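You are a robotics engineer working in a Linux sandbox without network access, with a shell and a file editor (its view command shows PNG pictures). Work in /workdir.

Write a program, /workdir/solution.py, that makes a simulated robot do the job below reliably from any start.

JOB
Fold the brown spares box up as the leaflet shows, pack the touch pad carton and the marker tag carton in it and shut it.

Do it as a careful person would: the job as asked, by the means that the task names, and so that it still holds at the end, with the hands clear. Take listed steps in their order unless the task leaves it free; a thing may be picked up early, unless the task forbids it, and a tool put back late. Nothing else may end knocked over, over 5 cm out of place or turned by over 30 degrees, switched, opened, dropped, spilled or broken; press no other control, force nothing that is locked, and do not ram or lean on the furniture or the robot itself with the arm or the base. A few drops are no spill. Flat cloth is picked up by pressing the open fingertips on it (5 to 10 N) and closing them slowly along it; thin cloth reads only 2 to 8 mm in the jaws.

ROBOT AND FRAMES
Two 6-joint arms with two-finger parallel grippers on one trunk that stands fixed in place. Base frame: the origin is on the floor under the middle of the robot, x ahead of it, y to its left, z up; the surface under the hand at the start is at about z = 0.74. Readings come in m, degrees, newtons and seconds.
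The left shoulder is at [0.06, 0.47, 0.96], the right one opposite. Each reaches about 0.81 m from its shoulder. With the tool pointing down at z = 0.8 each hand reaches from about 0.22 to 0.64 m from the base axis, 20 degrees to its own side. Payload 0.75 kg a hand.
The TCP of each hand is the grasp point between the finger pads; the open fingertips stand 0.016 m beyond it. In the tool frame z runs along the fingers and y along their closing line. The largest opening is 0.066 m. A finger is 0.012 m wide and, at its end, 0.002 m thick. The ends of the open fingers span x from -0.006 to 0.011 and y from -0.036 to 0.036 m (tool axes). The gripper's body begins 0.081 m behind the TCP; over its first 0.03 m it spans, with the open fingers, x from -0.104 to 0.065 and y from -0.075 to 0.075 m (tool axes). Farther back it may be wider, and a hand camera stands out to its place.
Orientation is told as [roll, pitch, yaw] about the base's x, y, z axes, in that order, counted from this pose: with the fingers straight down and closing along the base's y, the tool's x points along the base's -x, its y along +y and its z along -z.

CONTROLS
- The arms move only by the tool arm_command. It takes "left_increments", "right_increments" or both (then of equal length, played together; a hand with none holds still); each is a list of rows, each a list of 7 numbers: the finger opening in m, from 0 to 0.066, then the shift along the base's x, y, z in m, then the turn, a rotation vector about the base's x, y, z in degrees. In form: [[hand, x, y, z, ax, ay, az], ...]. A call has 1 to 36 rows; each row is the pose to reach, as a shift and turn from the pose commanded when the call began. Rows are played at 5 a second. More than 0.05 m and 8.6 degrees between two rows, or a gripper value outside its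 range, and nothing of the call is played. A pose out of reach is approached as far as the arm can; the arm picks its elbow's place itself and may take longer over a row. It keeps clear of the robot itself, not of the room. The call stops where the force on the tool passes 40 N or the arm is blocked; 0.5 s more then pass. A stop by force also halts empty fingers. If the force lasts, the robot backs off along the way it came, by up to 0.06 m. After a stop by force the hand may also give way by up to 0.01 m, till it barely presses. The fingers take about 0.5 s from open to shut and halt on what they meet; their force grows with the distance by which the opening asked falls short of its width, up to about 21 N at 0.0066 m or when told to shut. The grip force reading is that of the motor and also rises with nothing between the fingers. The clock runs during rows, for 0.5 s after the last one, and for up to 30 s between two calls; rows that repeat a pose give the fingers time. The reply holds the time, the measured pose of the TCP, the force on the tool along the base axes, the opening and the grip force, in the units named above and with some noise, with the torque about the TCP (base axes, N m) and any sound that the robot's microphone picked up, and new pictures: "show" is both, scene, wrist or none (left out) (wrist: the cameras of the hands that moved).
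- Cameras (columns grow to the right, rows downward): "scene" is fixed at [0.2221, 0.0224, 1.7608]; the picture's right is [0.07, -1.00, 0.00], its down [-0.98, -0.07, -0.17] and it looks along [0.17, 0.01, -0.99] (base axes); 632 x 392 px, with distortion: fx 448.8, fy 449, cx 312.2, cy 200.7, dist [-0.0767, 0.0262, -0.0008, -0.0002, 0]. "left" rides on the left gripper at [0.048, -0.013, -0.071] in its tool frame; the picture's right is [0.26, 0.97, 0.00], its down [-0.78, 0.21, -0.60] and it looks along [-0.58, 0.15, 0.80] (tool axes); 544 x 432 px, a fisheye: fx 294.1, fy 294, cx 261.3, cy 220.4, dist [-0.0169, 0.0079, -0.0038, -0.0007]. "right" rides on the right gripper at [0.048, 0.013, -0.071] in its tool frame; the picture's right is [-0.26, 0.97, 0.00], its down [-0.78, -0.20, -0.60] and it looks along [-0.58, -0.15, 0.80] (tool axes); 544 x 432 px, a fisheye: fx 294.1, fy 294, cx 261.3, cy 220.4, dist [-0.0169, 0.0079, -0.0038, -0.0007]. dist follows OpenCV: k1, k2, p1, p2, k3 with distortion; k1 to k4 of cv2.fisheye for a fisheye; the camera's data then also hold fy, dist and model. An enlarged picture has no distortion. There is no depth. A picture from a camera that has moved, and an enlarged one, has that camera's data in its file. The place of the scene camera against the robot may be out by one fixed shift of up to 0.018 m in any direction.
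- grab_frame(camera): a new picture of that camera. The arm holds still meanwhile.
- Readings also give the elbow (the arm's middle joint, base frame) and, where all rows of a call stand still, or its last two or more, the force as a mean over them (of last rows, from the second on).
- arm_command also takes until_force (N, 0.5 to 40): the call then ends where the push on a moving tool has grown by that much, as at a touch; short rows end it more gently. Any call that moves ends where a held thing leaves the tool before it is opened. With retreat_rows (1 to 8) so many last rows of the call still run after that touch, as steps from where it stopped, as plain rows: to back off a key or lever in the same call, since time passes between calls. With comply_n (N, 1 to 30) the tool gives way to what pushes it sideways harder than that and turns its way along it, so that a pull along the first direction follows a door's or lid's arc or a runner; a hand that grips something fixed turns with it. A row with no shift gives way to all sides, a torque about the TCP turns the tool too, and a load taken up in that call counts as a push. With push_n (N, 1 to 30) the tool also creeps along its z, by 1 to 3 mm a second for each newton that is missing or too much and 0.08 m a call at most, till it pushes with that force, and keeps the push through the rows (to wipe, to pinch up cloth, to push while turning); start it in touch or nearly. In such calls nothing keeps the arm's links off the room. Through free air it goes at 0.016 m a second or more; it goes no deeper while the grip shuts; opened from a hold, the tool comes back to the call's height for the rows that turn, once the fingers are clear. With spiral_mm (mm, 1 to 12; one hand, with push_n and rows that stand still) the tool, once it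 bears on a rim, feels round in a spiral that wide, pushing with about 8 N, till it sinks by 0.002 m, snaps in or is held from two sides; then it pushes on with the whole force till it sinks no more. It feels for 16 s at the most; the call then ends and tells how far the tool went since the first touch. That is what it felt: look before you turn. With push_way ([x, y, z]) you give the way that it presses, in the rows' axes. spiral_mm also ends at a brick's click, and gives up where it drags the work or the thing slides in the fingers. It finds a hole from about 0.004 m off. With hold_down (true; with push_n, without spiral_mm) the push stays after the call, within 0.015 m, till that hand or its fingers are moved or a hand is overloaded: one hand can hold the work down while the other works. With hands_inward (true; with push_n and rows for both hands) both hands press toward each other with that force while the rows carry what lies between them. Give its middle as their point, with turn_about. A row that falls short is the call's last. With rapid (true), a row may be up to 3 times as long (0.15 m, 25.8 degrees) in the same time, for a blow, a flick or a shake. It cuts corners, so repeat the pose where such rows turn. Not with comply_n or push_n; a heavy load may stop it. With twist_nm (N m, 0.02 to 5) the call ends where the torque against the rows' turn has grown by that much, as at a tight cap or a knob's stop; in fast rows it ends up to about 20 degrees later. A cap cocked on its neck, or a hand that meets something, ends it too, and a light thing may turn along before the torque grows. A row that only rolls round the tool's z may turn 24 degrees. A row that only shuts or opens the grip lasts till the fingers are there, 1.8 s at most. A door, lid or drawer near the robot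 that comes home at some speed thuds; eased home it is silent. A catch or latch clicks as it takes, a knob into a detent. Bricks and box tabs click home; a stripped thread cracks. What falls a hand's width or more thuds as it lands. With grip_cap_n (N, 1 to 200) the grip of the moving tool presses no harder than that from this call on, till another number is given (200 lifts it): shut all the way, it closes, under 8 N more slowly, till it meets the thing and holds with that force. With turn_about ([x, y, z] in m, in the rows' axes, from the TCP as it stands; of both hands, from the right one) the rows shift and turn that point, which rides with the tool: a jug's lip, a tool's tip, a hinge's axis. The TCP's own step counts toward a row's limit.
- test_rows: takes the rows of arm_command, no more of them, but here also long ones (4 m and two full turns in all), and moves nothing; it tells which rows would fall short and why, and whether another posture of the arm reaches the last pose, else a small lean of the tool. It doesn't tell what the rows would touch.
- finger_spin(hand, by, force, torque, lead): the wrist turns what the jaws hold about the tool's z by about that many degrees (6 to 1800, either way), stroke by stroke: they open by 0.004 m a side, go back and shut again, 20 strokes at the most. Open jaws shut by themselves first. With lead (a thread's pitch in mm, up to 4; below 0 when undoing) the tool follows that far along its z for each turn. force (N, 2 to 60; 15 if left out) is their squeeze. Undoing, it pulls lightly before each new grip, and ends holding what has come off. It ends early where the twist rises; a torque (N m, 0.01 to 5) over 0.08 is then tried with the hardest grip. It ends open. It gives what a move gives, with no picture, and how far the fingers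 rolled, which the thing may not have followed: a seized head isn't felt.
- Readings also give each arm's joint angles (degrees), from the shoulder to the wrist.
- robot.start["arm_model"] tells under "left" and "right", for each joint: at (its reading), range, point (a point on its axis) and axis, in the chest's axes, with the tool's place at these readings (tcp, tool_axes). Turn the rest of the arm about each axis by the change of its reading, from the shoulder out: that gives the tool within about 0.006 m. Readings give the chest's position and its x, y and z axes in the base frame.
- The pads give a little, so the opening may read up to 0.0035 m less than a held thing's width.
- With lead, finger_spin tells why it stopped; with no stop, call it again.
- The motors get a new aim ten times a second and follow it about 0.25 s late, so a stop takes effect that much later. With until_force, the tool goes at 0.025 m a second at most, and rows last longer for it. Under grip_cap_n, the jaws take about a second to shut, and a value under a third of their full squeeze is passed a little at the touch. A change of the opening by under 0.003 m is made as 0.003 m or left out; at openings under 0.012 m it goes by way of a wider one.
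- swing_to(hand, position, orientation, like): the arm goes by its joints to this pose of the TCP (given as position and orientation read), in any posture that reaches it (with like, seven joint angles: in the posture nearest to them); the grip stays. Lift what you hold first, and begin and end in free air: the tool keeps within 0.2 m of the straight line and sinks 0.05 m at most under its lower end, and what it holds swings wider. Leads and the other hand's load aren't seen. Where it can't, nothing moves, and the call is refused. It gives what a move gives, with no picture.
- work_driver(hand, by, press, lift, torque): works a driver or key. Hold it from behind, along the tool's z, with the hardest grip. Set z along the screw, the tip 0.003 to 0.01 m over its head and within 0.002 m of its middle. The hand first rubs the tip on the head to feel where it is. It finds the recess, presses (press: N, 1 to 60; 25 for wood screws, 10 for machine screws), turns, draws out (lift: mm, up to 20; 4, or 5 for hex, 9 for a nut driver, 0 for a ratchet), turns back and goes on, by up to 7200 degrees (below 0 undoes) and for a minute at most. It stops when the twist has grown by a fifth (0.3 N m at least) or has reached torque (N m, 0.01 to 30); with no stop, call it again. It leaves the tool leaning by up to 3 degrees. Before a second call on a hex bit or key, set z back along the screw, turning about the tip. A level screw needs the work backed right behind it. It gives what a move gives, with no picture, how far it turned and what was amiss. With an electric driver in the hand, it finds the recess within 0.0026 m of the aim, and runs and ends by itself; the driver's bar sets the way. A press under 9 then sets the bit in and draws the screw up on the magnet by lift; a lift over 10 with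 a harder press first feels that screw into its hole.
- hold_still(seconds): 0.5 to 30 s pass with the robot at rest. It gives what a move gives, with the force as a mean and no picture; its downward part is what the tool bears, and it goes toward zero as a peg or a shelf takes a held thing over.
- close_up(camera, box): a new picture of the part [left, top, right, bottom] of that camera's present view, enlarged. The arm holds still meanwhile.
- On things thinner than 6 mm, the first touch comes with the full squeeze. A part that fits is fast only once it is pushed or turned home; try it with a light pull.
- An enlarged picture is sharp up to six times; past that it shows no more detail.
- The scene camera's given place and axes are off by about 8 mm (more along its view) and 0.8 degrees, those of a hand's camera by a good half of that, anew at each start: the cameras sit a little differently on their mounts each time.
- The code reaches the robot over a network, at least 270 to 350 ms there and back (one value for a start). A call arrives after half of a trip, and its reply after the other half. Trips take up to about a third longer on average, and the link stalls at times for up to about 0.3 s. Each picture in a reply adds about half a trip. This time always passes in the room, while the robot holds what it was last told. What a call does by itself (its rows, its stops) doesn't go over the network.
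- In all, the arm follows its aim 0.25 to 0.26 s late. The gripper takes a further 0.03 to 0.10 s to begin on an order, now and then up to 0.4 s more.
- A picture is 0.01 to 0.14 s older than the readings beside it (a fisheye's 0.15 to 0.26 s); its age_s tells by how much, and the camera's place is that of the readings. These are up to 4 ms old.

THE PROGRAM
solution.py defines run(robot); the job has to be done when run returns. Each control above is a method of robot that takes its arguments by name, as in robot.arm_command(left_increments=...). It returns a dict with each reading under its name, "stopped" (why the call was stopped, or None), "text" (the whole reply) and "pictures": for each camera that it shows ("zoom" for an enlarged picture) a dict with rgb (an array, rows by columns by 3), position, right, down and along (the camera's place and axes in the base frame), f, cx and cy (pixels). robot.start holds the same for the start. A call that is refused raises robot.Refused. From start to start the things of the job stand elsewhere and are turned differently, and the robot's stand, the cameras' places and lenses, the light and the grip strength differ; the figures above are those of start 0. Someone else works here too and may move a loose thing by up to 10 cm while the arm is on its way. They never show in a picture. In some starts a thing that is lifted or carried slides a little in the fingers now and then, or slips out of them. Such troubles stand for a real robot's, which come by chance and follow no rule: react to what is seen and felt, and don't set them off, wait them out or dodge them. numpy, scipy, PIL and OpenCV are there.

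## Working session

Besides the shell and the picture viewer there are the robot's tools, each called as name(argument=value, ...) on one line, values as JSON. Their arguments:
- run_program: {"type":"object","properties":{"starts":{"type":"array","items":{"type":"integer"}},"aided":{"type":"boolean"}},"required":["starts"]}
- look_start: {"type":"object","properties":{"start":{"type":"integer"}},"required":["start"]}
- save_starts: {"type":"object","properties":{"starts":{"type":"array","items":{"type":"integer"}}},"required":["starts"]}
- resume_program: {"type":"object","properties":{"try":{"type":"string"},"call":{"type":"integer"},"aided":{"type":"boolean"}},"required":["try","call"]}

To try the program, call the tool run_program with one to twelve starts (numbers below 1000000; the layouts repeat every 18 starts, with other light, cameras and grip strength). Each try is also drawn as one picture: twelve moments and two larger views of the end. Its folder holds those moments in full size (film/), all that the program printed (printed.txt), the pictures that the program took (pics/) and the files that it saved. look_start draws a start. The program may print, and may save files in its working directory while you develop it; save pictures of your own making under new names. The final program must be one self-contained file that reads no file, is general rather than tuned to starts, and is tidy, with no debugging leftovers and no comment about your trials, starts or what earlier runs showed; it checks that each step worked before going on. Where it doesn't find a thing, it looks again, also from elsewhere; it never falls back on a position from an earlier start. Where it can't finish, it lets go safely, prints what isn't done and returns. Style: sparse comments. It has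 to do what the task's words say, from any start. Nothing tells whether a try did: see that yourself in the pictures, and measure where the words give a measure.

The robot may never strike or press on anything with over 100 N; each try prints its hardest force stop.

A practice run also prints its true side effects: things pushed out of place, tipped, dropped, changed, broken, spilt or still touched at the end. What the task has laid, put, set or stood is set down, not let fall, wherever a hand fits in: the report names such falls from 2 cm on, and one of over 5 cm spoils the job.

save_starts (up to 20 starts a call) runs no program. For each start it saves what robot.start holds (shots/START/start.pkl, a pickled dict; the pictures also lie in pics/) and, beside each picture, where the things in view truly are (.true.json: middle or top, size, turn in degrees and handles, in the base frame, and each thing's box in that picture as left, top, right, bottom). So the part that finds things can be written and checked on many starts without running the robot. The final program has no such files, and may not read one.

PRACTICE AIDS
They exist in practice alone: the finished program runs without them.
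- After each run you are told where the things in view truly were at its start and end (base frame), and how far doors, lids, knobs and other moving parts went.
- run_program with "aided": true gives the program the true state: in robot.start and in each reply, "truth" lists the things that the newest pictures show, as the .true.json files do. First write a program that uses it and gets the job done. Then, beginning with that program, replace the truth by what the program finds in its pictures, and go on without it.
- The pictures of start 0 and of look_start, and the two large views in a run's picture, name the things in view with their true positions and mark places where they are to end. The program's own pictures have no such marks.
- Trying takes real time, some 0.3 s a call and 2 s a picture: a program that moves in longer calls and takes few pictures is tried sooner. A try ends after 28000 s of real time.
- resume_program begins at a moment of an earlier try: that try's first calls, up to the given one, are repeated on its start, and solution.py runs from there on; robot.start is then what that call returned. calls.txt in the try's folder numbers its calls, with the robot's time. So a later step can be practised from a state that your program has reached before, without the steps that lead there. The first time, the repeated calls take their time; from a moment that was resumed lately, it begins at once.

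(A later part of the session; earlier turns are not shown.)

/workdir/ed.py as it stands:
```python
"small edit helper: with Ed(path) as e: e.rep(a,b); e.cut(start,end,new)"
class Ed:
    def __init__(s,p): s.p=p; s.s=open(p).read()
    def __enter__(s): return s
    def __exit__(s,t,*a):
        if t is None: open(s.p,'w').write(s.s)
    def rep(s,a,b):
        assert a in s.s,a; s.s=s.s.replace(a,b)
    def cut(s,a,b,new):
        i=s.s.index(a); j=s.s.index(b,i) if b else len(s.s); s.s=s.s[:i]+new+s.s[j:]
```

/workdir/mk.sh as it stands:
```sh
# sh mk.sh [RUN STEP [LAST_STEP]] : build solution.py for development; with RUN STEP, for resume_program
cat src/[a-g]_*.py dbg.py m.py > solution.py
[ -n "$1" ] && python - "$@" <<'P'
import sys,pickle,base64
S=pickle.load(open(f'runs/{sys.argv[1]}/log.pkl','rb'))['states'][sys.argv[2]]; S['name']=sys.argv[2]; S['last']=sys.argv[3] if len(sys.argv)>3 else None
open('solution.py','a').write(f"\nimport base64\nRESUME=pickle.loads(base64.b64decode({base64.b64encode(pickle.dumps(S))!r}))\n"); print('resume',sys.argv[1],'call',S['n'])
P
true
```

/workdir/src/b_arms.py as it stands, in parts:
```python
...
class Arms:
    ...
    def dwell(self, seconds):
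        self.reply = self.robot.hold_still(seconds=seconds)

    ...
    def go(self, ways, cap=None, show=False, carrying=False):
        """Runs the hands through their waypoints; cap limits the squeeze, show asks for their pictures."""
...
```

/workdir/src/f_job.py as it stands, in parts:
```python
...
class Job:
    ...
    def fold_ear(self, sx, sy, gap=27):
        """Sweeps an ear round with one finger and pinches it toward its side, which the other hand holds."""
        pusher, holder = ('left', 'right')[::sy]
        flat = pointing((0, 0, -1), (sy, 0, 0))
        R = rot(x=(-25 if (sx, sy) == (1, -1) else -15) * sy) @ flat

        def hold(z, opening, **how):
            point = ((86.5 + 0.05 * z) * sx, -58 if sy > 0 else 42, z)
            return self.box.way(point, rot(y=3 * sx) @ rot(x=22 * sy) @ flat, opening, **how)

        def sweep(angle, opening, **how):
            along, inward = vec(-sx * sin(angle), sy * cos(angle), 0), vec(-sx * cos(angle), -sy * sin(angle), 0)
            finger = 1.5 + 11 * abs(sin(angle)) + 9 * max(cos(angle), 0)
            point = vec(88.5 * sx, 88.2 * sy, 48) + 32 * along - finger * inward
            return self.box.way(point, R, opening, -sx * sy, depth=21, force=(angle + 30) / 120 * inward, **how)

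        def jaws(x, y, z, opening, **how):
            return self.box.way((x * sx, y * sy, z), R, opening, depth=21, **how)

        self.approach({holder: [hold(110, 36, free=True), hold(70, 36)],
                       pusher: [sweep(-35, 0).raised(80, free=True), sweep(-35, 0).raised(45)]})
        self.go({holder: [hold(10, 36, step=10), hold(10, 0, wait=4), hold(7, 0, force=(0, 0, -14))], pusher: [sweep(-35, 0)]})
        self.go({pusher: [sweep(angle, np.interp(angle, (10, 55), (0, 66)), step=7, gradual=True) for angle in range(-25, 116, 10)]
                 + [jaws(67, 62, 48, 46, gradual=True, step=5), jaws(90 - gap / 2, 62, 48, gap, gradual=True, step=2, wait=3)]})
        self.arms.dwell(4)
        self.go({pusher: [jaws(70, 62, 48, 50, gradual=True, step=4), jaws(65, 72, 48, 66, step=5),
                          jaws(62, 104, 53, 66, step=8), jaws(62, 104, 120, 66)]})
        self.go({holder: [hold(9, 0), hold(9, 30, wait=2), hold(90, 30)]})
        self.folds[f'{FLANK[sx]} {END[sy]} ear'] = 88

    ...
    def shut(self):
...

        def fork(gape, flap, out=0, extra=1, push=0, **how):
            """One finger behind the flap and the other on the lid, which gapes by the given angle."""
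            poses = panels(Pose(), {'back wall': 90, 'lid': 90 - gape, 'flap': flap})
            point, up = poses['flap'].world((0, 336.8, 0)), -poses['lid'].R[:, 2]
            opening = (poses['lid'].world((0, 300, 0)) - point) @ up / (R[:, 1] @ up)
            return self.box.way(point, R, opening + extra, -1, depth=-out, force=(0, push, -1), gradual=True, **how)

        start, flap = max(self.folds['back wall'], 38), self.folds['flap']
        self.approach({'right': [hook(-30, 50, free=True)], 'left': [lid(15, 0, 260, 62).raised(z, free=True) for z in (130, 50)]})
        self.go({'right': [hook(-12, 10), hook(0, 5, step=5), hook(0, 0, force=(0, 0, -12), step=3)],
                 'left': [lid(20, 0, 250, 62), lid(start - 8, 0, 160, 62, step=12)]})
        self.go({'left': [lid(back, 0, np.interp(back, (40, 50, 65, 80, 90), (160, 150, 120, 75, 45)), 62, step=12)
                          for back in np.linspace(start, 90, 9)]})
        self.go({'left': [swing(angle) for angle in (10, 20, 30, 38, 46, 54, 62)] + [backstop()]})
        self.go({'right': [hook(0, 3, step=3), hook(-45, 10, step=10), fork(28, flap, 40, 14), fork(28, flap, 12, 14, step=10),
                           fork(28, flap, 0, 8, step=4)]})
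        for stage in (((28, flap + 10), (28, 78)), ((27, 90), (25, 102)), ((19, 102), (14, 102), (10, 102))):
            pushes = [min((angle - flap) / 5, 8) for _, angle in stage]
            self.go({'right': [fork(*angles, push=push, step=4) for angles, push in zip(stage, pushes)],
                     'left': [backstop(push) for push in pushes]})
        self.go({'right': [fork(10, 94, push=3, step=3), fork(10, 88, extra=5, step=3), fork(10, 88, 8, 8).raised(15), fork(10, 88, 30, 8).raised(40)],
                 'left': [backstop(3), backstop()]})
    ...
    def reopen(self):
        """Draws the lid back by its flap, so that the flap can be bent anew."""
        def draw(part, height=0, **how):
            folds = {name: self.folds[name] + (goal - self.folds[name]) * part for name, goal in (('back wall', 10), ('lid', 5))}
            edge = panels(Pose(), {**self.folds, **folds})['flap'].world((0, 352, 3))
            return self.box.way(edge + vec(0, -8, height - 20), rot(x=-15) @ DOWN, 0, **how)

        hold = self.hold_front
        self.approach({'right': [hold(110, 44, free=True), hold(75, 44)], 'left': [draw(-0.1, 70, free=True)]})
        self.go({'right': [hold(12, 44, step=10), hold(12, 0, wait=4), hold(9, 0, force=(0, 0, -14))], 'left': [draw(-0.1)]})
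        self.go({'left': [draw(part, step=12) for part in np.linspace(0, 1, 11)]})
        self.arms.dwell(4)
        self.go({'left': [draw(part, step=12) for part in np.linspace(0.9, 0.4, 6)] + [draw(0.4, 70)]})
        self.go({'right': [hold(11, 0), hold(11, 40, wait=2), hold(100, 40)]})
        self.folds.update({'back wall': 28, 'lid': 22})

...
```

```bash
cd /workdir; cat src/g_run.py dbg.py m.py dev.py dry.py; ls runs
```

```text
def run(robot):
    job = Job(robot)
    job.arms.take_over()
    job.find_blank()


# ---- development only ----
import pickle, os
np.set_printoptions(precision=1, suppress=True, linewidth=200)
SHORT={'left side':'near side','right side':'far side','left front ear':'near front ear','right front ear':'far front ear','left back ear':'near back ear','right back ear':'far back ear','front wall':'front wall','wall top':'wall top','inner wall':'inner wall','back wall':'back wall','lid':'lid','left lid wing':'near wing','right lid wing':'far wing','lid flap':'flap'}
ABBR={'near side':'Ns','far side':'Fs','near front ear':'NF','far front ear':'FF','near back ear':'NB','far back ear':'FB','front wall':'fw','wall top':'wt','inner wall':'iw','back wall':'bw','lid':'lid','near wing':'Nw','far wing':'Fw','flap':'fl'}
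MID={'far side':(110.6,0),'near side':(-110.6,0),'far front ear':(110.6,-118),'near front ear':(-110.6,-118),'far back ear':(110,115.6),'near back ear':(-110,115.6),'front wall':(0,-115.6),'wall top':(0,-143),'inner wall':(0,-170),'back wall':(0,115.6),'lid':(0,226.2),'flap':(0,332.5)}
def true_state(truth,old={}):
    T={t['name']:t for t in truth or []}; b=T.get('brown spares box')
    if not b: return None,{}
    a={v:T['brown spares box '+k]['now'] for k,v in SHORT.items() if 'brown spares box '+k in T}; C={v:vec(*T['brown spares box '+k]['centre'])*1e3 for k,v in SHORT.items() if 'brown spares box '+k in T}
    c0=vec(*b['centre'])*1e3
    if 'lid' in a and 'back wall' not in a:
        c=C['lid']-c0; v=complex(c@vec(-sin(b['yaw']),cos(b['yaw']),0)-91.6,c[2])/(48.1+86.5*np.exp(1j*np.radians(a['lid']))); a['back wall']=float(np.degrees(np.angle(v)))
    F=panels(Pose(),a); P=[vec(0,0)]; Q=[c0[:2]]
    def known(k): return k=='floor' or (k in a and known(CREASES[k][0]))
    for k in MID:
        if k in C and known(k): P.append(F[k].world((*MID[k],1.5))[:2]); Q.append(C[k][:2])
    P=np.array(P)@[1,1j]; Q=np.array(Q)@[1,1j]
    z=((Q-Q.mean())*np.conj(P-P.mean())).sum()+1e4*np.exp(1j*np.radians(b['yaw'])); z/=abs(z); c=Q.mean()-z*P.mean()
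    return Pose.on_table(c.real,c.imag,np.degrees(np.angle(z))),a
def xyz(P): return vec(*P.p[:2],heading(P.R[:,0]))
def short(a): return ' '.join('%s=%.0f'%(ABBR[k],a[k]) for k in ABBR if abs(a.get(k,0))>1.5)
class Spy:
    def __init__(s,robot): s.r=robot; s.start=dict(robot.start,pictures={'scene':{**RESUME['scene'],'rgb':np.full((392,632,3),128,np.uint8)}}) if RESUME else robot.start; s.Refused=robot.Refused; s.n=RESUME['n'] if RESUME else 0; s.truth=robot.start.get('truth'); s.time=robot.start['time']; s.angles=dict(RESUME['job'][1]) if RESUME else {}; s.last={}
    def __getattr__(s,k):
        def f(**kw):
            r=getattr(s.r,k)(**kw); s.n+=1; s.truth=r.get('truth') or s.truth; s.time=r.get('time',s.time)
            s.angles.update(true_state(r.get('truth'))[1])
            if TRACE and k!='close_up': trace(s,k,kw,r)
            if r.get('stopped'): print('  #%d STOP'%s.n,r['stopped'][:90])
            if 'heard' in r['text']: print('  #%d'%s.n,re.findall('heard:.*',r['text']))
            return r
        return f
PICS=[]; STATES={}; TAG=['']
_develop=Eyes.develop
def develop(self,source,data):
    p=_develop(self,source,data)
    if not DRY and JOB[0]: PICS.append(dict(tag=TAG[0],n=self.robot.n,source=source,data={**data,'rgb':cv2.imencode('.png',data['rgb'])[1]},joints=getattr(p,'joints',None),camera=(p.camera.p,p.camera.R),truth=self.robot.truth,angles=dict(self.robot.angles),gauge=(GAUGE[0].p,GAUGE[0].R),belief=((JOB[0].box.p,JOB[0].box.R),dict(JOB[0].folds))))
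    return p
Eyes.develop=develop
DRY=False; RESUME=None; TRACE=True; JOB=[None]; GAUGE=[Pose()]; LINES=[]
def trace(s,k,kw,r):
    j=JOB[0]; P,a=true_state(r.get('truth'))
    if DRY or not j or P is None: return
    B=GAUGE[0]*P; t='#%d t%.0f %s %s'%(s.n,s.time,TAG[0],xyz(B)); old=j.arms.reply; j.arms.reply=r
    for h in HANDS:
        if h+'_increments' in kw: t+=' %s%s o%.1f F%s'%(h[0].upper(),B.local(j.arms.tip(h)),j.arms.gap(h),np.round(vec(*r[h+'_contact_force'])@B.R).astype(int))
    j.arms.reply=old; b=[x for x in r['truth'] if x['name']=='brown spares box'][0]
    LINES.append(t+(' tilt%.0f'%b['tilt'] if b['tilt']>0.8 else '')+' '+short({k:v for k,v in a.items() if abs(v-s.last.get(k,0))>1 and not s.last.update({k:v})}))
def save_state(j,name):
    A=j.arms; STATES[name]=dict(n=j.eyes.robot.n,job=((j.box.p,j.box.R),dict(j.folds),j.things,(j.home.p,j.home.R)),error=A.error,mount=j.eyes.mount,moving=dict(A.moving),gauge=(GAUGE[0].p,GAUGE[0].R),
        sent={h:(P.p,P.R) for h,P in A.sent.items()},goal={h:vars(w) for h,w in A.goal.items()},heard=A.heard,scene={**j.eyes.scene.data,'rgb':None})
def load_state(j):
    S=RESUME; A=j.arms; j.box,j.folds,j.things=Pose(*S['job'][0]),dict(S['job'][1]),S['job'][2]; A.error,j.eyes.mount,A.moving,A.heard=S['error'],S['mount'],S['moving'],S['heard']; GAUGE[0]=Pose(*S['gauge']); j.home=Pose(*S['job'][3]) if len(S['job'])>3 else WORK_PLACE
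    A.sent={h:Pose(*v) for h,v in S['sent'].items()}; A.goal={h:Way(**v) for h,v in S['goal'].items()}
def true_carton(j,carton,near=None,pictures=None):
    if near is None and not DRY: j.eyes.overview(); j.eyes.close_up(BASE.world([(x, y, 0) for x in (180, 720) for y in (-450, 140)]))
    T=[t for t in j.eyes.robot.truth if t['name']==carton.name]
    if not T: print('  no truth for',carton.name); return near
    P=GAUGE[0]*Pose.on_table(T[0]['centre'][0]*1e3,T[0]['centre'][1]*1e3,T[0]['yaw']); print(' ',carton.name,xyz(P))
    return P.turned(180) if near is not None and P.R[:,0]@near.R[:,0]<0 else P
def use_truth(j,pictures=None):
    if DRY: return
    j.box=GAUGE[0]*true_state(j.eyes.robot.truth)[0]; j.folds.update(j.eyes.robot.angles)

_run=run
def run(robot):
    try: main(Spy(robot))
    finally:
        if not DRY: pickle.dump(dict(pics=PICS,states=STATES),open('log.pkl','wb')); open('trace.txt','w').write('\n'.join(LINES))
_run=run
def run(robot):
    try: main(Spy(robot))
    finally:
        if not DRY: pickle.dump(dict(pics=PICS,states=STATES),open('log.pkl','wb')); open('trace.txt','w').write('\n'.join(LINES))
Job.measure=use_truth; Job.find_carton=Job.check_carton=true_carton
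def main(robot):
    j=JOB[0]=Job(robot); f=j.folds
    def placed(): return j.home is not WORK_PLACE and abs(j.box.p-j.home.p).max()<9 and abs(xyz(j.box)[2])<2.5
    steps=[('drag',j.drag,placed)]
    for sx in (1,-1): steps+=[('prise%+d'%sx,lambda sx=sx:j.prise_side(sx),lambda sx=sx:j.folds[FLANK[sx]+' side']>15),('side%+d'%sx,lambda sx=sx:j.raise_side(sx),lambda sx=sx:j.folds[FLANK[sx]+' side']>78)]
    steps+=[('ear%+d%+d'%e,lambda e=e:j.fold_ear(*e),lambda e=e:j.folds[f'{FLANK[e[0]]} {END[e[1]]} ear']>72) for e in ((1,1),(1,-1),(-1,1),(-1,-1))]
    steps+=[('front',j.roll_front,lambda:j.folds['front wall']>80),('seat',j.seat_front,lambda:DRY or 'click' in j.arms.heard),('back',j.raise_back,lambda:j.folds['back wall']>25)]
    steps+=[('wing%+d'%sx,lambda sx=sx:j.fold_wing(sx),lambda sx=sx:j.folds[FLANK[sx]+' wing']>76) for sx in (1,-1)]+[('flap',j.fold_flap,lambda:j.folds['flap']>30)]
    steps+=[('pack0',lambda:j.pack(CARTONS[0],35),None),('pack1',lambda:j.pack(CARTONS[1],-35),None),('shut',j.shut,None),('press',j.press_lid,None)]
    if RESUME and RESUME['name']=='press': steps[-1:]=[('press',j.reopen,None),('flap2',j.fold_flap,None),('shut2',j.shut,None),('press2',j.press_lid,None)]
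    names=[s[0] for s in steps]
    if RESUME: load_state(j); steps=steps[names.index(RESUME['name']):names.index(RESUME['last'])+1 if RESUME['last'] else None]
    else:
        j.arms.take_over(); TAG[0]='cal'; j.find_blank()
        if not DRY: GAUGE[0]=j.box*true_state(robot.truth)[0].inverse()
        TAG[0]='cal.'; j.survey()
    if DRY and globals().get('SKIP'):
        j.drag(); j.survey(); j.folds.update({k:88 for k in CREASES}); j.folds.update({'back wall':38,'lid':0,'flap':56 if SKIP!='flap' else 0}); steps=steps[names.index(SKIP):]
    for name,act,done in steps:
        save_state(j,name)
        for k in range(5 if name=='drag' else 3 if done else 1):
            if done and done(): break
            TAG[0]=name
            try: act()
            except Trouble as t: print('  trouble',t); j.let_go()
            TAG[0]=name+'.'; j.survey(); LINES.append('== %s #%d %s %s'%(name,robot.n,xyz(j.box),short(j.folds)))
            if k or name[:4] in('drag','shut','pres','flap'): print(LINES[-1])
        if done and not done(): print('FAILED',name); return
"offline helpers"
import pickle,json,os,sys,time,glob
for _f in sorted(glob.glob('/workdir/src/[a-g]_*.py')): exec(compile(open(_f).read(),_f,'exec'))
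np.set_printoptions(precision=2,suppress=True,linewidth=200)
TRUE={int(k):v for k,v in json.load(open('/workdir/true_pose.json')).items()} if isinstance(json.load(open('/workdir/true_pose.json')),dict) else json.load(open('/workdir/true_pose.json'))
def xyz(P): return vec(*P.p[:2],heading(P.R[:,0]))
def draw(pic,contours=(),scale=1):
    v=cv2.resize(cv2.cvtColor(pic.data['rgb'],cv2.COLOR_RGB2BGR),None,fx=scale,fy=scale,interpolation=cv2.INTER_CUBIC)
    for c in contours:
        for p,f,s in zip(c.pixels,c.found,c.shift): cv2.circle(v,tuple(((p+.5)*scale).astype(int)),1,((0,255,0) if abs(s)<1 else (0,255,255)) if f else (0,0,255),-1)
    return v
def sheet(V,cols,out='/workdir/v/a.png',scale=1):
    from mont import mont; mont(V,out,cols,scale)
exec(open('/workdir/dbg.py').read().split('class Spy')[0])
def load(run):
    D=pickle.load(open(f'/workdir/runs/{run}/log.pkl','rb')); out=[]
    for d in D['pics']:
        p=Picture({**d['data'],'rgb':cv2.imdecode(d['data']['rgb'],1)}); p.source=d['source']; p.joints=d['joints']; p.camera=Pose(*d['camera']); p.tag=d['tag']; p.truth=d['truth']; p.n=d['n']; p.seat=None if p.joints is None else tool_pose(p.source,p.joints).inverse()*p.given; out.append(p)
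    return out
class FakeArms: 
    def __init__(s): s.error={h:np.zeros(14) for h in HANDS}
"kinematic dry run with clearance checks: python dry.py layout..."
import sys,pickle,json,io,contextlib,traceback,itertools
import lib0
cn=dict(vars(lib0)); exec(open('box0.py').read(),cn); exec(open('coll.py').read(),cn)
ns={}; exec(compile(open('solution.py').read(),'solution.py','exec'),ns); globals().update({k:v for k,v in ns.items() if not k.startswith('__')}); ns['DRY']=True
Hull,_box,hdist=cn['Hull'],cn['_box'],cn['hdist']; I=(np.eye(3),np.zeros(3))
TRUE=json.load(open('true_pose.json'))
def obstacles(st):
    T={x['name']:x for x in json.load(open(f'shots/{st}/pics/000_scene.true.json'))['things']}; O={}
    for k in('touch pad carton','marker tag carton'):
        s=vec(*T[k]['size'])*500; O[k[:6]]=(Hull(_box((-s[0],s[0]),(-s[1],s[1]),(-s[2],s[2]))),(rot(z=T[k]['yaw']),vec(*T[k]['centre'])*1e3))
    b={9:(.5,-.42),14:(.72,-.1)}.get(st) or T['tennis ball']['centre']; u=np.random.default_rng(0).normal(size=(60,3)); O['ball']=(Hull(unit(u)*35,20),(np.eye(3),vec(b[0]*1e3,b[1]*1e3,777)))
    L=[(665,165,740),(425,517,740),(779,246,1002),(541,598,1002),(900,330,740)] if st==14 else [(640,-150,740),(640,350,740),(782,-150,1002),(782,350,1002),(950,0,740)]
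    O['leaflet']=(Hull(np.array(L,float),20),I); return O
class Mock:
    class Refused(Exception): pass
    def __init__(s,st):
        s.start=pickle.load(open(f'shots/{st}/start.pkl','rb')); s.start['truth']=json.load(open(f'shots/{st}/pics/000_scene.true.json'))['things']; s.r=dict(s.start,stopped=None,text=''); s.c={}; s.r['pictures']['zoom']=s.r['pictures']['scene']
    def put(s,h,P,o=None):
        s.r=dict(s.r); s.r[h+'_position']=list(P.p/1e3); s.r[h+'_orientation']=list(Rotation.from_matrix(P.R@DOWN).as_euler('xyz',degrees=True)); s.c[h]=P
        if o is not None: s.r[h+'_opening']=o if o>0 or s.r[h+"_opening"]<0.05 else 0.062 if s.r[h+"_opening"]>0.06 else 0.052
    def arm_command(s,**k):
        for h in HANDS:
            rows=k.get(h+'_increments')
            if not rows: continue
            assert len(rows)<=36; P=last=s.c[h]
            for r in rows:
                N=Pose(P.p+vec(*r[1:4])*1e3,rot(*r[4:])@P.R); assert norm(N.p-last.p)<=50 and norm(rotvec(N.R@last.R.T))<=8.6 and 0<=r[0]<=0.066; last=N; s.put(h,N,r[0])
        return s.r
    def swing_to(s,hand,position,orientation,like=None): s.put(hand,Pose(vec(*position)*1e3,Rotation.from_euler('xyz',orientation,degrees=True).as_matrix()@DOWN)); return s.r
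    def grab_frame(s,**k): return s.r
    close_up=hold_still=grab_frame
import os; ONLY=os.environ.get('FROM')
go0=Arms.go; SEEN={}; CUR={}
OLD={'near side':'Ls','far side':'Rs','near front ear':'LF','far front ear':'RF','near back ear':'LB','far back ear':'RB','front wall':'fw','wall top':'wt','inner wall':'iw','back wall':'bw','lid':'lid','near wing':'Lw','far wing':'Rw','flap':'fl'}
def go(g,ways,**k):
    path=g.path(ways); cur=dict(g.goal); bad={}; last={}
    for i,row in enumerate(path):
        cur.update(row)
        for h,w in row.items():
            q=joints(h,w.tool())
            if q is None: bad[h[0],'REACH']=0; continue
            if q[1]>65 or q[4]<14 or abs(q[5])>170 or abs(q[3])>170 or q[4]>121 or (h in last and abs(q-last[h]).max()>20): bad[h[0],'JOINT']=str(q.round())
            last[h]=q
        if i%3 and i<len(path)-1: continue
        G={h:cn['gripper'](h,w.tool().p/1e3,w.R,max(w.opening,2*abs(w.spot[1]))/1e3) for h,w in cur.items()}; job=CUR.get('job')
        D=cn['clearance'](G,(job.box.p/1e3,job.box.R,{OLD[k]:v for k,v in job.folds.items()}) if job and any(w.free for own in ways.values() for w in own) and not any(w.free is False for own in ways.values() for w in own[:1]) and i<free_rows(g,ways) else None)
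        for h,gr in G.items():
            for kk,(a,T) in gr.items():
                for n,(b,U) in OBS.items(): D[h[0]+':'+kk,n]=hdist(a,T,b,U)
        for kk,d in D.items():
            if d<(-3 if kk[0][2:4] in('f+','f-') and kk[1]=='table' else 8): bad[kk]=min(round(d),bad.get(kk,99))
    if bad:
        f=[x for x in traceback.extract_stack() if x.filename=='solution.py' and x.name not in('go','from_hands','approach')][-1]; t='  %s:%d '%(f.name,f.lineno)+' '.join('%s-%s:%s'%(*k,v) for k,v in bad.items())
        if t not in SEEN: SEEN[t]=1; print(st,t,file=sys.stderr)
    go0(g,ways,**k)
def free_rows(g,ways):
    n=max(max([i+1 for i,w in enumerate(own) if w.free],default=0) for own in ways.values()); return len(g.path({h:own[:n] for h,own in ways.items()}))
Arms.go=go
init0=Job.__init__
def init(s,r): init0(s,r); CUR['job']=s
Job.__init__=init
def adjust(s,blank,pictures): s.contours=[]; t=TRUE[st]; return Pose.on_table(t[0]*1e3,t[1]*1e3,t[2])
Eyes.adjust=adjust
fetch0=Job.fetch
def fetch(j,c,pose):
    fetch0(j,c,pose); T=[t for t in j.eyes.robot.truth if t['name']==c.name][0]; g=j.arms.goal['right'].point; print(st,'fetch',c.name,pose.p.round(),g.round(),file=sys.stderr); T['centre']=list(g/1e3); OBS.pop(c.name[:6],0)
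Job.fetch=fetch
pack0=Job.pack
def pack(j,c,x): OBS.pop(c.name[:6],0); pack0(j,c,x)
Job.pack=pack
def sc(pic,c):
    T={x['name']:x for x in json.load(open(f'shots/{st}/pics/000_scene.true.json'))['things']}[c.name]; return Pose.on_table(T['centre'][0]*1e3,T['centre'][1]*1e3,T['yaw'])
ns['search_carton']=sc; ns['clutter']=lambda p:np.vstack([Pose(U[1],U[0]).world(np.array([(x,y,0) for x in (-25,0,25) for y in (-55,0,55)])*(1,1 if n!='ball' else .5,1)) for n,(b,U) in OBS.items() if n!='leaflet'])
for st in map(int,sys.argv[1:]):
    OBS=obstacles(st); ns['OBS']=OBS; m=Mock(st)
    if ONLY: ns['SKIP']=ONLY
    with contextlib.redirect_stdout(io.StringIO()): ns['run'](m)
print('dry done')
002_start6
003_start6
004_start6
005_start0
005_start9
006_start0
007_start0
008_start0
009_start0
010_start0
011_start0
012_start0
013_start0
014_start0
015_start0
016_start0
017_start0
018_start0
019_start0
020_start0
021_start0
022_start0
023_start0
024_start0
025_start0
026_start0
027_start0
028_start0
029_start0
030_start0
031_start0
032_start0
033_start0
034_start0
035_start0
036_start0
037_start0
039_start0
039_start14
039_start7
040_start4
040_start7
041_start4
042_start4
043_start11
043_start14
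043_start17
044_start12
044_start14
044_start17
```

resume_program(try="044_start14", call=209, aided=true)

```text
start 14: the program ran to its end; ended at 868 s after 25 calls; force stops 1, the hardest at 40 N; side effects: none; picture: runs/045_start14/film.png
truly, at the start (base frame, m): brown spares box middle [0.397, 0.082, 0.741], turned 64.0 degrees; touch pad carton middle [0.555, -0.218, 0.749], turned 45.0 degrees; brown spares box inside top [0.396, 0.083, 0.743], turned 64.0 degrees; marker tag carton middle [0.589, -0.059, 0.749], turned -31.0 degrees; brown spares box right side middle [0.447, 0.181, 0.741], turned to 0.0 degrees (shut 90.0, open 0.0); brown spares box right back ear middle [0.343, 0.232, 0.741], turned to 0.0 degrees (shut 90.0, open 0.0); brown spares box back wall middle [0.294, 0.134, 0.741], turned to -0.0 degrees (shut 90.0, open 0.0); brown spares box right front ear middle [0.552, 0.129, 0.741], turned to -0.0 degrees (shut 90.0, open 0.0); brown spares box front wall middle [0.501, 0.03, 0.741], turned to -0.0 degrees (shut 90.0, open 0.0); brown spares box left side middle [0.348, -0.017, 0.741], turned to 0.0 degrees (shut 90.0, open 0.0); brown spares box right lid wing middle [0.237, 0.274, 0.741], turned to 0.0 degrees (shut 90.0, open 0.0); brown spares box left back ear middle [0.245, 0.034, 0.741], turned to 0.0 degrees (shut 90.0, open 0.0); brown spares box lid middle [0.195, 0.183, 0.741], turned to 0.0 degrees (shut 90.0, open 0.0); brown spares box wall top middle [0.525, 0.018, 0.741], turned to -0.0 degrees (shut 90.0, open 0.0); brown spares box inner wall middle [0.55, 0.006, 0.741], turned to 0.0 degrees (shut 90.0, open 0.0); brown spares box left front ear middle [0.453, -0.069, 0.741], turned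 to -0.0 degrees (shut 90.0, open 0.0)
truly, at the end (base frame, m): brown spares box middle [0.434, -0.018, 0.741], turned 1.0 degrees; touch pad carton middle [0.47, -0.011, 0.752], turned -179.0 degrees; brown spares box inside top [0.434, -0.016, 0.743], turned 1.0 degrees; marker tag carton middle [0.399, -0.015, 0.752], turned -179.0 degrees; brown spares box lid flap middle [0.432, 0.238, 0.893], turned to 58.6 degrees (shut 90.0, open 0.0); brown spares box left lid wing middle [0.349, 0.17, 0.828], turned to 86.7 degrees (shut 90.0, open 0.0); brown spares box wall top middle [0.435, -0.107, 0.79], turned to 86.3 degrees (shut 90.0, open 0.0); brown spares box lid middle [0.432, 0.182, 0.813], turned to 32.7 degrees (shut 90.0, open 0.0); brown spares box front wall middle [0.435, -0.11, 0.766], turned to 89.4 degrees (shut 90.0, open 0.0); brown spares box inner wall middle [0.435, -0.103, 0.766], turned to 92.8 degrees (shut 90.0, open 0.0); brown spares box right lid wing middle [0.516, 0.172, 0.828], turned to 85.6 degrees (shut 90.0, open 0.0); box leaflet middle [0.624, 0.387, 0.873], turned -56.0 degrees; brown spares box left side middle [0.348, -0.019, 0.766], turned to 89.5 degrees (shut 90.0, open 0.0); brown spares box left back ear middle [0.374, 0.07, 0.766], turned to 88.7 degrees (shut 90.0, open 0.0); brown spares box right side middle [0.521, -0.017, 0.766], turned to 89.1 degrees (shut 90.0, open 0.0); brown spares box back wall middle [0.433, 0.097, 0.747], turned to 12.2 degrees (shut 90.0, open 0.0)
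truly, parts that move: brown spares box right side turns from 90 (shut) to 0 (open) degrees: 0 at the start, 0 to 151 on the way, 89.1 at the end; brown spares box right back ear turns from 90 (shut) to 0 (open) degrees: 0 at the start, -44.5 to 153.3 on the way, 88.1 at the end; brown spares box back wall turns from 90 (shut) to 0 (open) degrees: -0 at the start, -2.2 to 90.5 on the way, 12.2 at the end; brown spares box right front ear turns from 90 (shut) to 0 (open) degrees: -0 at the start, -44.6 to 153.7 on the way, 89.6 at the end; brown spares box front wall turns from 90 (shut) to 0 (open) degrees: -0 at the start, -0 to 90.5 on the way, 89.4 at the end; brown spares box left side turns from 90 (shut) to 0 (open) degrees: 0 at the start, 0 to 140.5 on the way, 89.5 at the end; brown spares box right lid wing turns from 90 (shut) to 0 (open) degrees: 0 at the start, 0 to 146.3 on the way, 85.6 at the end; brown spares box left back ear turns from 90 (shut) to 0 (open) degrees: 0 at the start, -12.4 to 152.6 on the way, 88.7 at the end
== press #217 [397.4  22.7  -0.7] Ns=90 Fs=89 NF=90 FF=90 NB=89 FB=88 fw=89 wt=83 iw=96 lid=19 Nw=87 Fw=86 fl=36
== flap2 #224 [397.3  24.   -0.7] Ns=90 Fs=89 NF=90 FF=90 NB=89 FB=88 fw=89 wt=82 iw=97 lid=20 Nw=87 Fw=86 fl=56
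  #227 STOP stopped in row 22 (left hand): the force on the tool passed its limit at 40 N (the reading
  trouble stopped in row 22 (left hand): the force on the tool passed its limit at 40 N (the readings are from after the stop); the commanded pose is now the measured one
== shut2 #230 [432.2 -15.9   0.7] Ns=90 Fs=89 NF=90 FF=90 NB=89 FB=88 fw=89 wt=86 iw=93 bw=12 lid=33 Nw=87 Fw=86 fl=59
== press2 #234 [432.2 -16.    0.7] Ns=90 Fs=89 NF=90 FF=90 NB=89 FB=88 fw=89 wt=86 iw=93 bw=12 lid=33 Nw=87 Fw=86 fl=59
```

```bash
cd /workdir; cat runs/045_start14/trace.txt; echo; grep -n "shut\|press" runs/044_start14/trace.txt | tail -30
```

```text
#210 t779 press [396.9  23.1  -0.7] L[ -3.9   7.1 274.4] o0.0 F[-11  13  -6] R[ -1.5 -88.5  74.9] o43.9 F[0 1 4] Ns=90 Fs=89 NF=90 FF=90 NB=89 fw=89 wt=83 iw=96 bw=53 lid=51 Nw=87 Fw=86 fl=37
#211 t783 press [396.9  22.5  -0.8] L[ -0.8  11.5 199.8] o0.0 F[ 0 -1  4] R[  0.1 -87.9  12.9] o8.3 F[ -8 -10  20] 
#212 t791 press [397.1  22.5  -0.7] L[  1.1 321.3  68.5] o0.0 F[ 2 -1  5] lid=15
#213 t796 press [397.2  22.7  -0.7] 
#214 t801 press [397.3  22.8  -0.7] L[ -1.5 177.3 277.9] o0.0 F[ 1 -1 -6] FB=88
#215 t804 press [397.4  22.7  -0.7] R[ -0.3 -89.1 100.5] o40.3 F[ 3  2 -6] 
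#216 t806 press. [397.4  22.7  -0.7] L[-75.1 328.3 309.3] o66.0 F[ 9 -1  3] R[ -68.4 -246.7  247.8] o66.0 F[8 4 2] lid=19
== press #217 [397.4  22.7  -0.7] Ns=90 Fs=89 NF=90 FF=90 NB=89 FB=88 fw=89 wt=83 iw=96 lid=19 Nw=87 Fw=86 fl=36
#218 t811 flap2 [397.3  22.7  -0.7] L[  0.7 343.  119.2] o60.0 F[1 1 4] R[ -0.5 -86.8  75.8] o44.0 F[1 1 4] 
#219 t817 flap2 [397.3  23.1  -0.7] L[  0.8 305.8  64.9] o1.8 F[3 1 2] R[  1.1 -87.8  11.3] o8.3 F[-6 -8 16] iw=98
#220 t822 flap2 [397.1  24.   -0.6] L[  1.2 297.3  66.8] o1.8 F[-7  7  3] lid=21 fl=108
#221 t827 flap2 [397.4  24.   -0.7] L[ -0.  320.9 136.5] o29.8 F[ 0 -1 -6] fl=56
#222 t830 flap2 [397.4  24.   -0.7] R[ -0.3 -88.2 101.3] o40.3 F[ 1  2 -6] 
#223 t833 flap2. [397.3  24.   -0.7] L[-74.9 327.5 307.8] o65.8 F[ 2 -1 -5] R[ -67.3 -249.   248.8] o66.0 F[8 4 0] 
== flap2 #224 [397.3  24.   -0.7] Ns=90 Fs=89 NF=90 FF=90 NB=89 FB=88 fw=89 wt=82 iw=97 lid=20 Nw=87 Fw=86 fl=56
#225 t838 shut2 [397.4  24.   -0.7] L[-29.5 403.2 105. ] o55.8 F[2 1 3] R[   1.2 -120.9   97.2] o11.6 F[-5 -5  4] 
#226 t842 shut2 [397.3  23.9  -0.7] L[ -9.2 284.5  78.6] o55.8 F[-2  1 -4] R[ -0.4 -91.6  45.7] o12.5 F[-4 -4 11] 
#227 t848 shut2 [430.7  -9.7   0.1] L[  2.1 188.2  82.4] o55.2 F[ 6  1 -2] fw=90 wt=86 iw=93 lid=43 fl=107
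#228 t851 shut2 [432.4 -16.2   0.6] L[ -0.1 233.1 131.9] o65.9 F[ 8 -2 -7] R[  25.5 -148.8  132. ] o38.3 F[ 3  1 -6] fw=89 bw=9 lid=32 fl=59
#229 t854 shut2. [432.2 -15.9   0.7] L[-101.9  365.5  318.4] o65.9 F[ 2 -1 -5] R[ -75.1 -226.4  259. ] o66.0 F[ 9  4 -1] bw=12
== shut2 #230 [432.2 -15.9   0.7] Ns=90 Fs=89 NF=90 FF=90 NB=89 FB=88 fw=89 wt=86 iw=93 bw=12 lid=33 Nw=87 Fw=86 fl=59
#231 t858 press2 [432.2 -16.    0.8] R[ 32.7 -94.4 152.4] o30.0 F[-11  -9  -2] 
#232 t864 press2 [432.2 -16.    0.8] R[ 33.1 -94.1 120.5] o30.0 F[ 3  2 -6] 
#233 t866 press2. [432.2 -16.    0.7] L[-68.4 325.  320.5] o65.9 F[-7  2 -3] R[ -40.8 -266.3  259.9] o66.0 F[10  1  1] 
== press2 #234 [432.2 -16.    0.7] Ns=90 Fs=89 NF=90 FF=90 NB=89 FB=88 fw=89 wt=86 iw=93 bw=12 lid=33 Nw=87 Fw=86 fl=59
193:#198 t741 shut [395.6  34.3  -0.3] L[-28.8 403.3 104. ] o55.8 F[0 0 3] R[   3.  -119.4   97. ] o11.8 F[-4 -4  4] 
194:#199 t745 shut [395.6  34.3  -0.3] L[ -8.9 283.8  79.6] o55.8 F[ 4  1 -7] R[ -2.1 -92.3  46. ] o12.8 F[-7 -5 13] 
195:#200 t750 shut [395.5  34.3  -0.2] L[  1.1 108.2  68.7] o55.8 F[-7  4  6] bw=86 lid=7
196:#201 t754 shut [395.6  34.4  -0.3] L[-0.7 79.  50.2] o56.2 F[-5  3  5] fw=90 bw=90 lid=60 Fw=87
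197:#202 t759 shut [395.7  34.2  -0.3] R[  0.8 -78.9 135.9] o25.4 F[-6 -6  4] fw=89 fl=49
198:#203 t761 shut [395.   34.4  -0.1] L[-3.7 72.4 49.1] o56.2 F[-6  7  5] R[ -0.5 -68.8 125.3] o25.6 F[-7 -9  5] lid=67 fl=55
199:#204 t763 shut [396.8  33.8   0.2] L[-4.3 74.4 49.2] o56.5 F[-3  7 -1] R[ -1.4 -61.4 115.7] o25.8 F[ -7 -14   6] bw=85 lid=77 fl=46
200:#205 t766 shut [396.3  34.9  -0.7] L[-3.8 73.5 49.4] o56.6 F[-3  7 -2] R[ -1.3 -70.   71.8] o28.8 F[-2 -7  8] bw=87 lid=90 fl=23
201:#206 t769 shut [396.2  33.2  -0.8] L[-2.4 75.4 50.6] o55.9 F[ 3  0 -1] R[ -0.3 -99.2 128.5] o35.9 F[ 7  6 -5] bw=85 lid=71 fl=37
202:#207 t771 shut [397.   23.1  -0.7] L[ -1.8 124.3 108.1] o55.8 F[ 8 -5 -6] FB=88 bw=52 lid=51 Fw=86
203:#208 t774 shut. [397.   23.   -0.7] L[-78.1 340.1 309.1] o65.8 F[ 4  0 -3] R[ -69.6 -233.3  249.6] o65.9 F[ 8  5 -2] 
204:== shut #209 [397.   23.   -0.7] Ns=90 Fs=89 NF=90 FF=90 NB=89 FB=88 fw=89 wt=83 iw=96 bw=52 lid=51 Nw=87 Fw=86 fl=37
205:#210 t778 press [397.   23.   -0.7] R[ -1.4 -71.6 141.2] o29.9 F[ -9 -12  -1] 
206:#211 t783 press [397.   23.   -0.7] R[  0.4 -70.9 109.3] o29.9 F[ 1  3 -6] 
207:#212 t786 press. [397.   23.   -0.7] L[-76.7 329.2 309.4] o65.8 F[-5  2 -2] R[ -69.1 -245.6  249.5] o65.9 F[8 4 2] 
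208:== press #213 [397.   23.   -0.7] Ns=90 Fs=89 NF=90 FF=90 NB=89 FB=88 fw=89 wt=83 iw=96 bw=52 lid=51 Nw=87 Fw=86 fl=37
```

View /workdir/runs/045_start14/film.png

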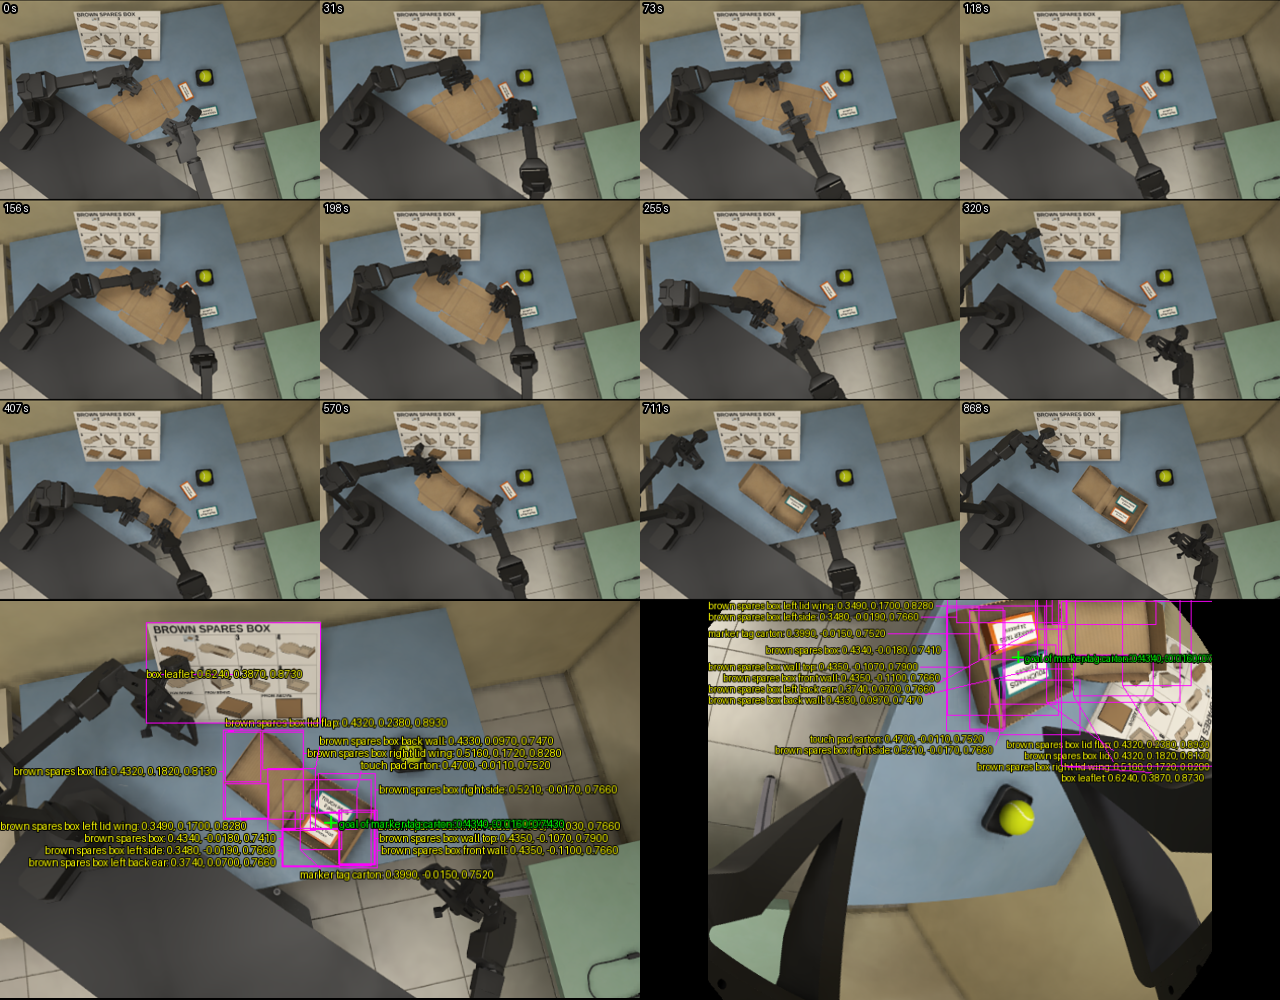

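```bash
cd /workdir; python - <<'E'
from ed import Ed
with Ed('src/f_job.py') as e:
    e.rep("""        start, flap = max(self.folds['back wall'], 38), self.folds['flap']
""","""        bend, flap = np.clip(self.folds['lid'], 0, 50), self.folds['flap']
        start = max(self.folds['back wall'], 38 - bend)
""")
    e.rep("lid(start - 8, 0, 160, 62, step=12)","lid(start - 8, bend, 160, 62, step=12)")
    e.rep("[lid(back, 0, np.interp(back,","[lid(back, bend, np.interp(back,")
    e.rep("for angle in (10, 20, 30, 38, 46, 54, 62)]","for angle in (10, 20, 30, 38, 46, 54, 62) if angle > bend]")
    e.rep("(('back wall', 10), ('lid', 5))","(('back wall', 25), ('lid', 18))")
    e.rep("""        self.arms.dwell(4)
        self.go({'left': [draw(part, step=12) for part in np.linspace(0.9, 0.4, 6)] + [draw(0.4, 70)]})""","""        self.go({'left': [draw(part, step=12) for part in np.linspace(0.9, 0.4, 6)] + [draw(0.4, 70)]})""")
    e.rep("{'back wall': 28, 'lid': 22}","{'back wall': 22, 'lid': 30}")
E
sh mk.sh 044_start14 press
```

```text
resume 044_start14 call 209
```

resume_program(try="044_start14", call=209, aided=true)

```text
start 14: the program ran to its end; ended at 858 s after 24 calls; force stops 1, the hardest at 40 N; side effects: none; picture: runs/046_start14/film.png
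truly, at the start (base frame, m): brown spares box middle [0.397, 0.082, 0.741], turned 64.0 degrees; touch pad carton middle [0.555, -0.218, 0.749], turned 45.0 degrees; brown spares box inside top [0.396, 0.083, 0.743], turned 64.0 degrees; marker tag carton middle [0.589, -0.059, 0.749], turned -31.0 degrees; brown spares box right side middle [0.447, 0.181, 0.741], turned to 0.0 degrees (shut 90.0, open 0.0); brown spares box right back ear middle [0.343, 0.232, 0.741], turned to 0.0 degrees (shut 90.0, open 0.0); brown spares box back wall middle [0.294, 0.134, 0.741], turned to -0.0 degrees (shut 90.0, open 0.0); brown spares box right front ear middle [0.552, 0.129, 0.741], turned to -0.0 degrees (shut 90.0, open 0.0); brown spares box front wall middle [0.501, 0.03, 0.741], turned to -0.0 degrees (shut 90.0, open 0.0); brown spares box left side middle [0.348, -0.017, 0.741], turned to 0.0 degrees (shut 90.0, open 0.0); brown spares box right lid wing middle [0.237, 0.274, 0.741], turned to 0.0 degrees (shut 90.0, open 0.0); brown spares box left back ear middle [0.245, 0.034, 0.741], turned to 0.0 degrees (shut 90.0, open 0.0); brown spares box lid middle [0.195, 0.183, 0.741], turned to 0.0 degrees (shut 90.0, open 0.0); brown spares box wall top middle [0.525, 0.018, 0.741], turned to -0.0 degrees (shut 90.0, open 0.0); brown spares box inner wall middle [0.55, 0.006, 0.741], turned to 0.0 degrees (shut 90.0, open 0.0); brown spares box left front ear middle [0.453, -0.069, 0.741], turned to -0.0 degrees (shut 90.0, open 0.0)
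truly, at the end (base frame, m): brown spares box middle [0.411, 0.011, 0.741], turned -3.0 degrees; touch pad carton middle [0.446, 0.014, 0.752], turned 177.0 degrees; brown spares box inside top [0.411, 0.013, 0.743], turned -3.0 degrees; marker tag carton middle [0.375, 0.015, 0.752], turned 178.0 degrees; brown spares box lid flap middle [0.419, 0.19, 0.943], turned to 54.1 degrees (shut 90.0, open 0.0); brown spares box wall top middle [0.406, -0.077, 0.79], turned to 83.7 degrees (shut 90.0, open 0.0); brown spares box left lid wing middle [0.335, 0.161, 0.854], turned to 86.7 degrees (shut 90.0, open 0.0); brown spares box lid middle [0.418, 0.173, 0.845], turned to 44.7 degrees (shut 90.0, open 0.0); brown spares box front wall middle [0.406, -0.081, 0.766], turned to 89.4 degrees (shut 90.0, open 0.0); brown spares box inner wall middle [0.407, -0.073, 0.767], turned to 95.4 degrees (shut 90.0, open 0.0); brown spares box right lid wing middle [0.501, 0.153, 0.854], turned to 85.6 degrees (shut 90.0, open 0.0); brown spares box left side middle [0.324, 0.015, 0.766], turned to 89.5 degrees (shut 90.0, open 0.0); box leaflet middle [0.624, 0.387, 0.873], turned -56.0 degrees; brown spares box right side middle [0.497, 0.007, 0.766], turned to 89.0 degrees (shut 90.0, open 0.0); brown spares box left back ear middle [0.355, 0.103, 0.766], turned to 89.1 degrees (shut 90.0, open 0.0); brown spares box back wall middle [0.416, 0.124, 0.752], turned to 26.5 degrees (shut 90.0, open 0.0)
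truly, parts that move: brown spares box right side turns from 90 (shut) to 0 (open) degrees: 0 at the start, 0 to 89 on the way, 89 at the end; brown spares box right back ear turns from 90 (shut) to 0 (open) degrees: 0 at the start, 0 to 93.1 on the way, 89.6 at the end; brown spares box back wall turns from 90 (shut) to 0 (open) degrees: -0 at the start, -0 to 52.3 on the way, 26.5 at the end; brown spares box right front ear turns from 90 (shut) to 0 (open) degrees: -0 at the start, -0 to 89.6 on the way, 89.6 at the end; brown spares box front wall turns from 90 (shut) to 0 (open) degrees: -0 at the start, -0 to 90.5 on the way, 89.4 at the end; brown spares box left side turns from 90 (shut) to 0 (open) degrees: 0 at the start, 0 to 89.5 on the way, 89.5 at the end; brown spares box right lid wing turns from 90 (shut) to 0 (open) degrees: 0 at the start, 0 to 85.7 on the way, 85.6 at the end; brown spares box left back ear turns from 90 (shut) to 0 (open) degrees: 0 at the start, 0 to 92.5 on the way, 89.1 at the end
== press #216 [397.1  22.7  -0.8] Ns=90 Fs=89 NF=90 FF=90 NB=89 FB=88 fw=89 wt=83 iw=96 bw=28 lid=32 Nw=87 Fw=86 fl=37
== flap2 #223 [396.8  24.2  -0.6] Ns=90 Fs=89 NF=90 FF=90 NB=89 FB=88 fw=89 wt=82 iw=97 bw=24 lid=36 Nw=87 Fw=86 fl=54
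  #226 STOP stopped in row 27 (left hand): the force on the tool passed its limit at 40 N (the reading
  trouble stopped in row 27 (left hand): the force on the tool passed its limit at 40 N (the readings are from after the stop); the commanded pose is now the measured one
== shut2 #229 [408.4  13.2  -2.6] Ns=90 Fs=89 NF=90 FF=90 NB=89 FB=90 fw=89 wt=84 iw=95 bw=26 lid=45 Nw=87 Fw=86 fl=54
== press2 #233 [408.4  13.2  -2.6] Ns=90 Fs=89 NF=90 FF=90 NB=89 FB=90 fw=89 wt=84 iw=95 bw=26 lid=45 Nw=87 Fw=86 fl=54
```

```bash
cd /workdir; cat runs/046_start14/trace.txt
```

```text
#210 t779 press [396.9  23.1  -0.7] L[ -3.5  17.7 277.8] o0.0 F[-10  12  -6] R[ -1.5 -88.4  74.8] o43.9 F[0 1 4] Ns=90 Fs=89 NF=90 NB=89 FB=88 fw=89 wt=83 iw=96 bw=53 lid=51 Nw=87 Fw=86 fl=37
#211 t783 press [396.9  22.4  -0.8] L[ -0.4  21.1 203.7] o0.0 F[-3  2  2] R[  0.2 -87.7  13.3] o8.3 F[-6 -8 20] 
#212 t788 press [397.   22.5  -0.7] L[ -0.9 258.  159.2] o0.0 F[ 5 -3  3] bw=20 lid=22
#213 t792 press [397.1  22.6  -0.8] L[ -1.2 134.5 285. ] o0.0 F[ 2 -1 -6] bw=28 lid=32
#214 t796 press [397.2  22.8  -0.8] R[ -0.1 -89.3 100.5] o40.3 F[ 2  1 -7] 
#215 t798 press. [397.1  22.7  -0.8] L[-75.4 328.  309.2] o66.0 F[ 9 -2  2] R[ -68.1 -246.8  248.3] o66.0 F[8 4 1] 
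== press #216 [397.1  22.7  -0.8] Ns=90 Fs=89 NF=90 FF=90 NB=89 FB=88 fw=89 wt=83 iw=96 bw=28 lid=32 Nw=87 Fw=86 fl=37
#217 t802 flap2 [397.3  22.8  -0.8] L[ -1.3 209.4 245.1] o60.0 F[ 2 -2  4] R[  0.2 -87.1  76.5] o44.0 F[1 1 4] FF=90
#218 t808 flap2 [397.2  23.5  -0.8] L[  0.9 216.9 180.9] o1.8 F[-1  1  2] R[  0.6 -88.   11.4] o8.3 F[-4 -4 17] iw=98 lid=34
#219 t812 flap2 [397.   24.   -0.6] L[  0.4 267.5 121.2] o1.8 F[-10   8   2] bw=7 fl=105
#220 t816 flap2 [397.   24.   -0.6] L[  0.7 182.9 245.8] o29.8 F[-10  11  -3] bw=24 lid=36 fl=54
#221 t819 flap2 [396.9  24.1  -0.5] R[ -1.3 -88.4 101.3] o40.3 F[ 1  3 -5] 
#222 t822 flap2. [396.8  24.2  -0.6] L[-73.4 327.3 308.6] o65.8 F[9 0 4] R[ -67.4 -248.7  248.2] o66.0 F[8 4 1] 
== flap2 #223 [396.8  24.2  -0.6] Ns=90 Fs=89 NF=90 FF=90 NB=89 FB=88 fw=89 wt=82 iw=97 bw=24 lid=36 Nw=87 Fw=86 fl=54
#224 t827 shut2 [396.9  24.2  -0.6] L[-29.8 402.6 104.8] o55.8 F[2 1 4] R[   0.6 -120.5   96.2] o11.6 F[-5 -3  3] 
#225 t832 shut2 [396.9  24.2  -0.6] L[-10.3 251.2 113.5] o55.8 F[-1  1 -6] R[  0.1 -91.   45.9] o12.7 F[-4 -3 12] 
#226 t838 shut2 [408.2  16.2  -2.7] L[  1.   91.6 105.3] o55.7 F[ 6 -3 -2] NB=92 FB=93 fw=90 iw=96 bw=50 lid=68
#227 t841 shut2 [408.6  13.4  -2.7] L[ -0.9 138.  132.6] o65.6 F[ 9 -2 -8] R[  11.6 -129.4  131.8] o37.4 F[ 1  0 -8] NB=89 FB=90 fw=89 wt=84 bw=38 lid=55
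#228 t844 shut2. [408.4  13.2  -2.6] L[-97.2 337.9 313.6] o65.6 F[ 1  1 -6] R[ -61.9 -237.7  261. ] o65.5 F[8 5 0] bw=26 lid=45
== shut2 #229 [408.4  13.2  -2.6] Ns=90 Fs=89 NF=90 FF=90 NB=89 FB=90 fw=89 wt=84 iw=95 bw=26 lid=45 Nw=87 Fw=86 fl=54
#230 t848 press2 [408.4  13.2  -2.6] R[ 10.2 -71.4 153.6] o30.5 F[ -9 -12  -3] 
#231 t854 press2 [408.4  13.2  -2.6] R[ 10.6 -70.8 121.6] o30.5 F[ 1  2 -7] 
#232 t857 press2. [408.4  13.2  -2.6] L[-87.4 325.  318.3] o65.6 F[-8  1 -3] R[ -49.8 -246.7  261.4] o65.5 F[9 4 1] 
== press2 #233 [408.4  13.2  -2.6] Ns=90 Fs=89 NF=90 FF=90 NB=89 FB=90 fw=89 wt=84 iw=95 bw=26 lid=45 Nw=87 Fw=86 fl=54
```

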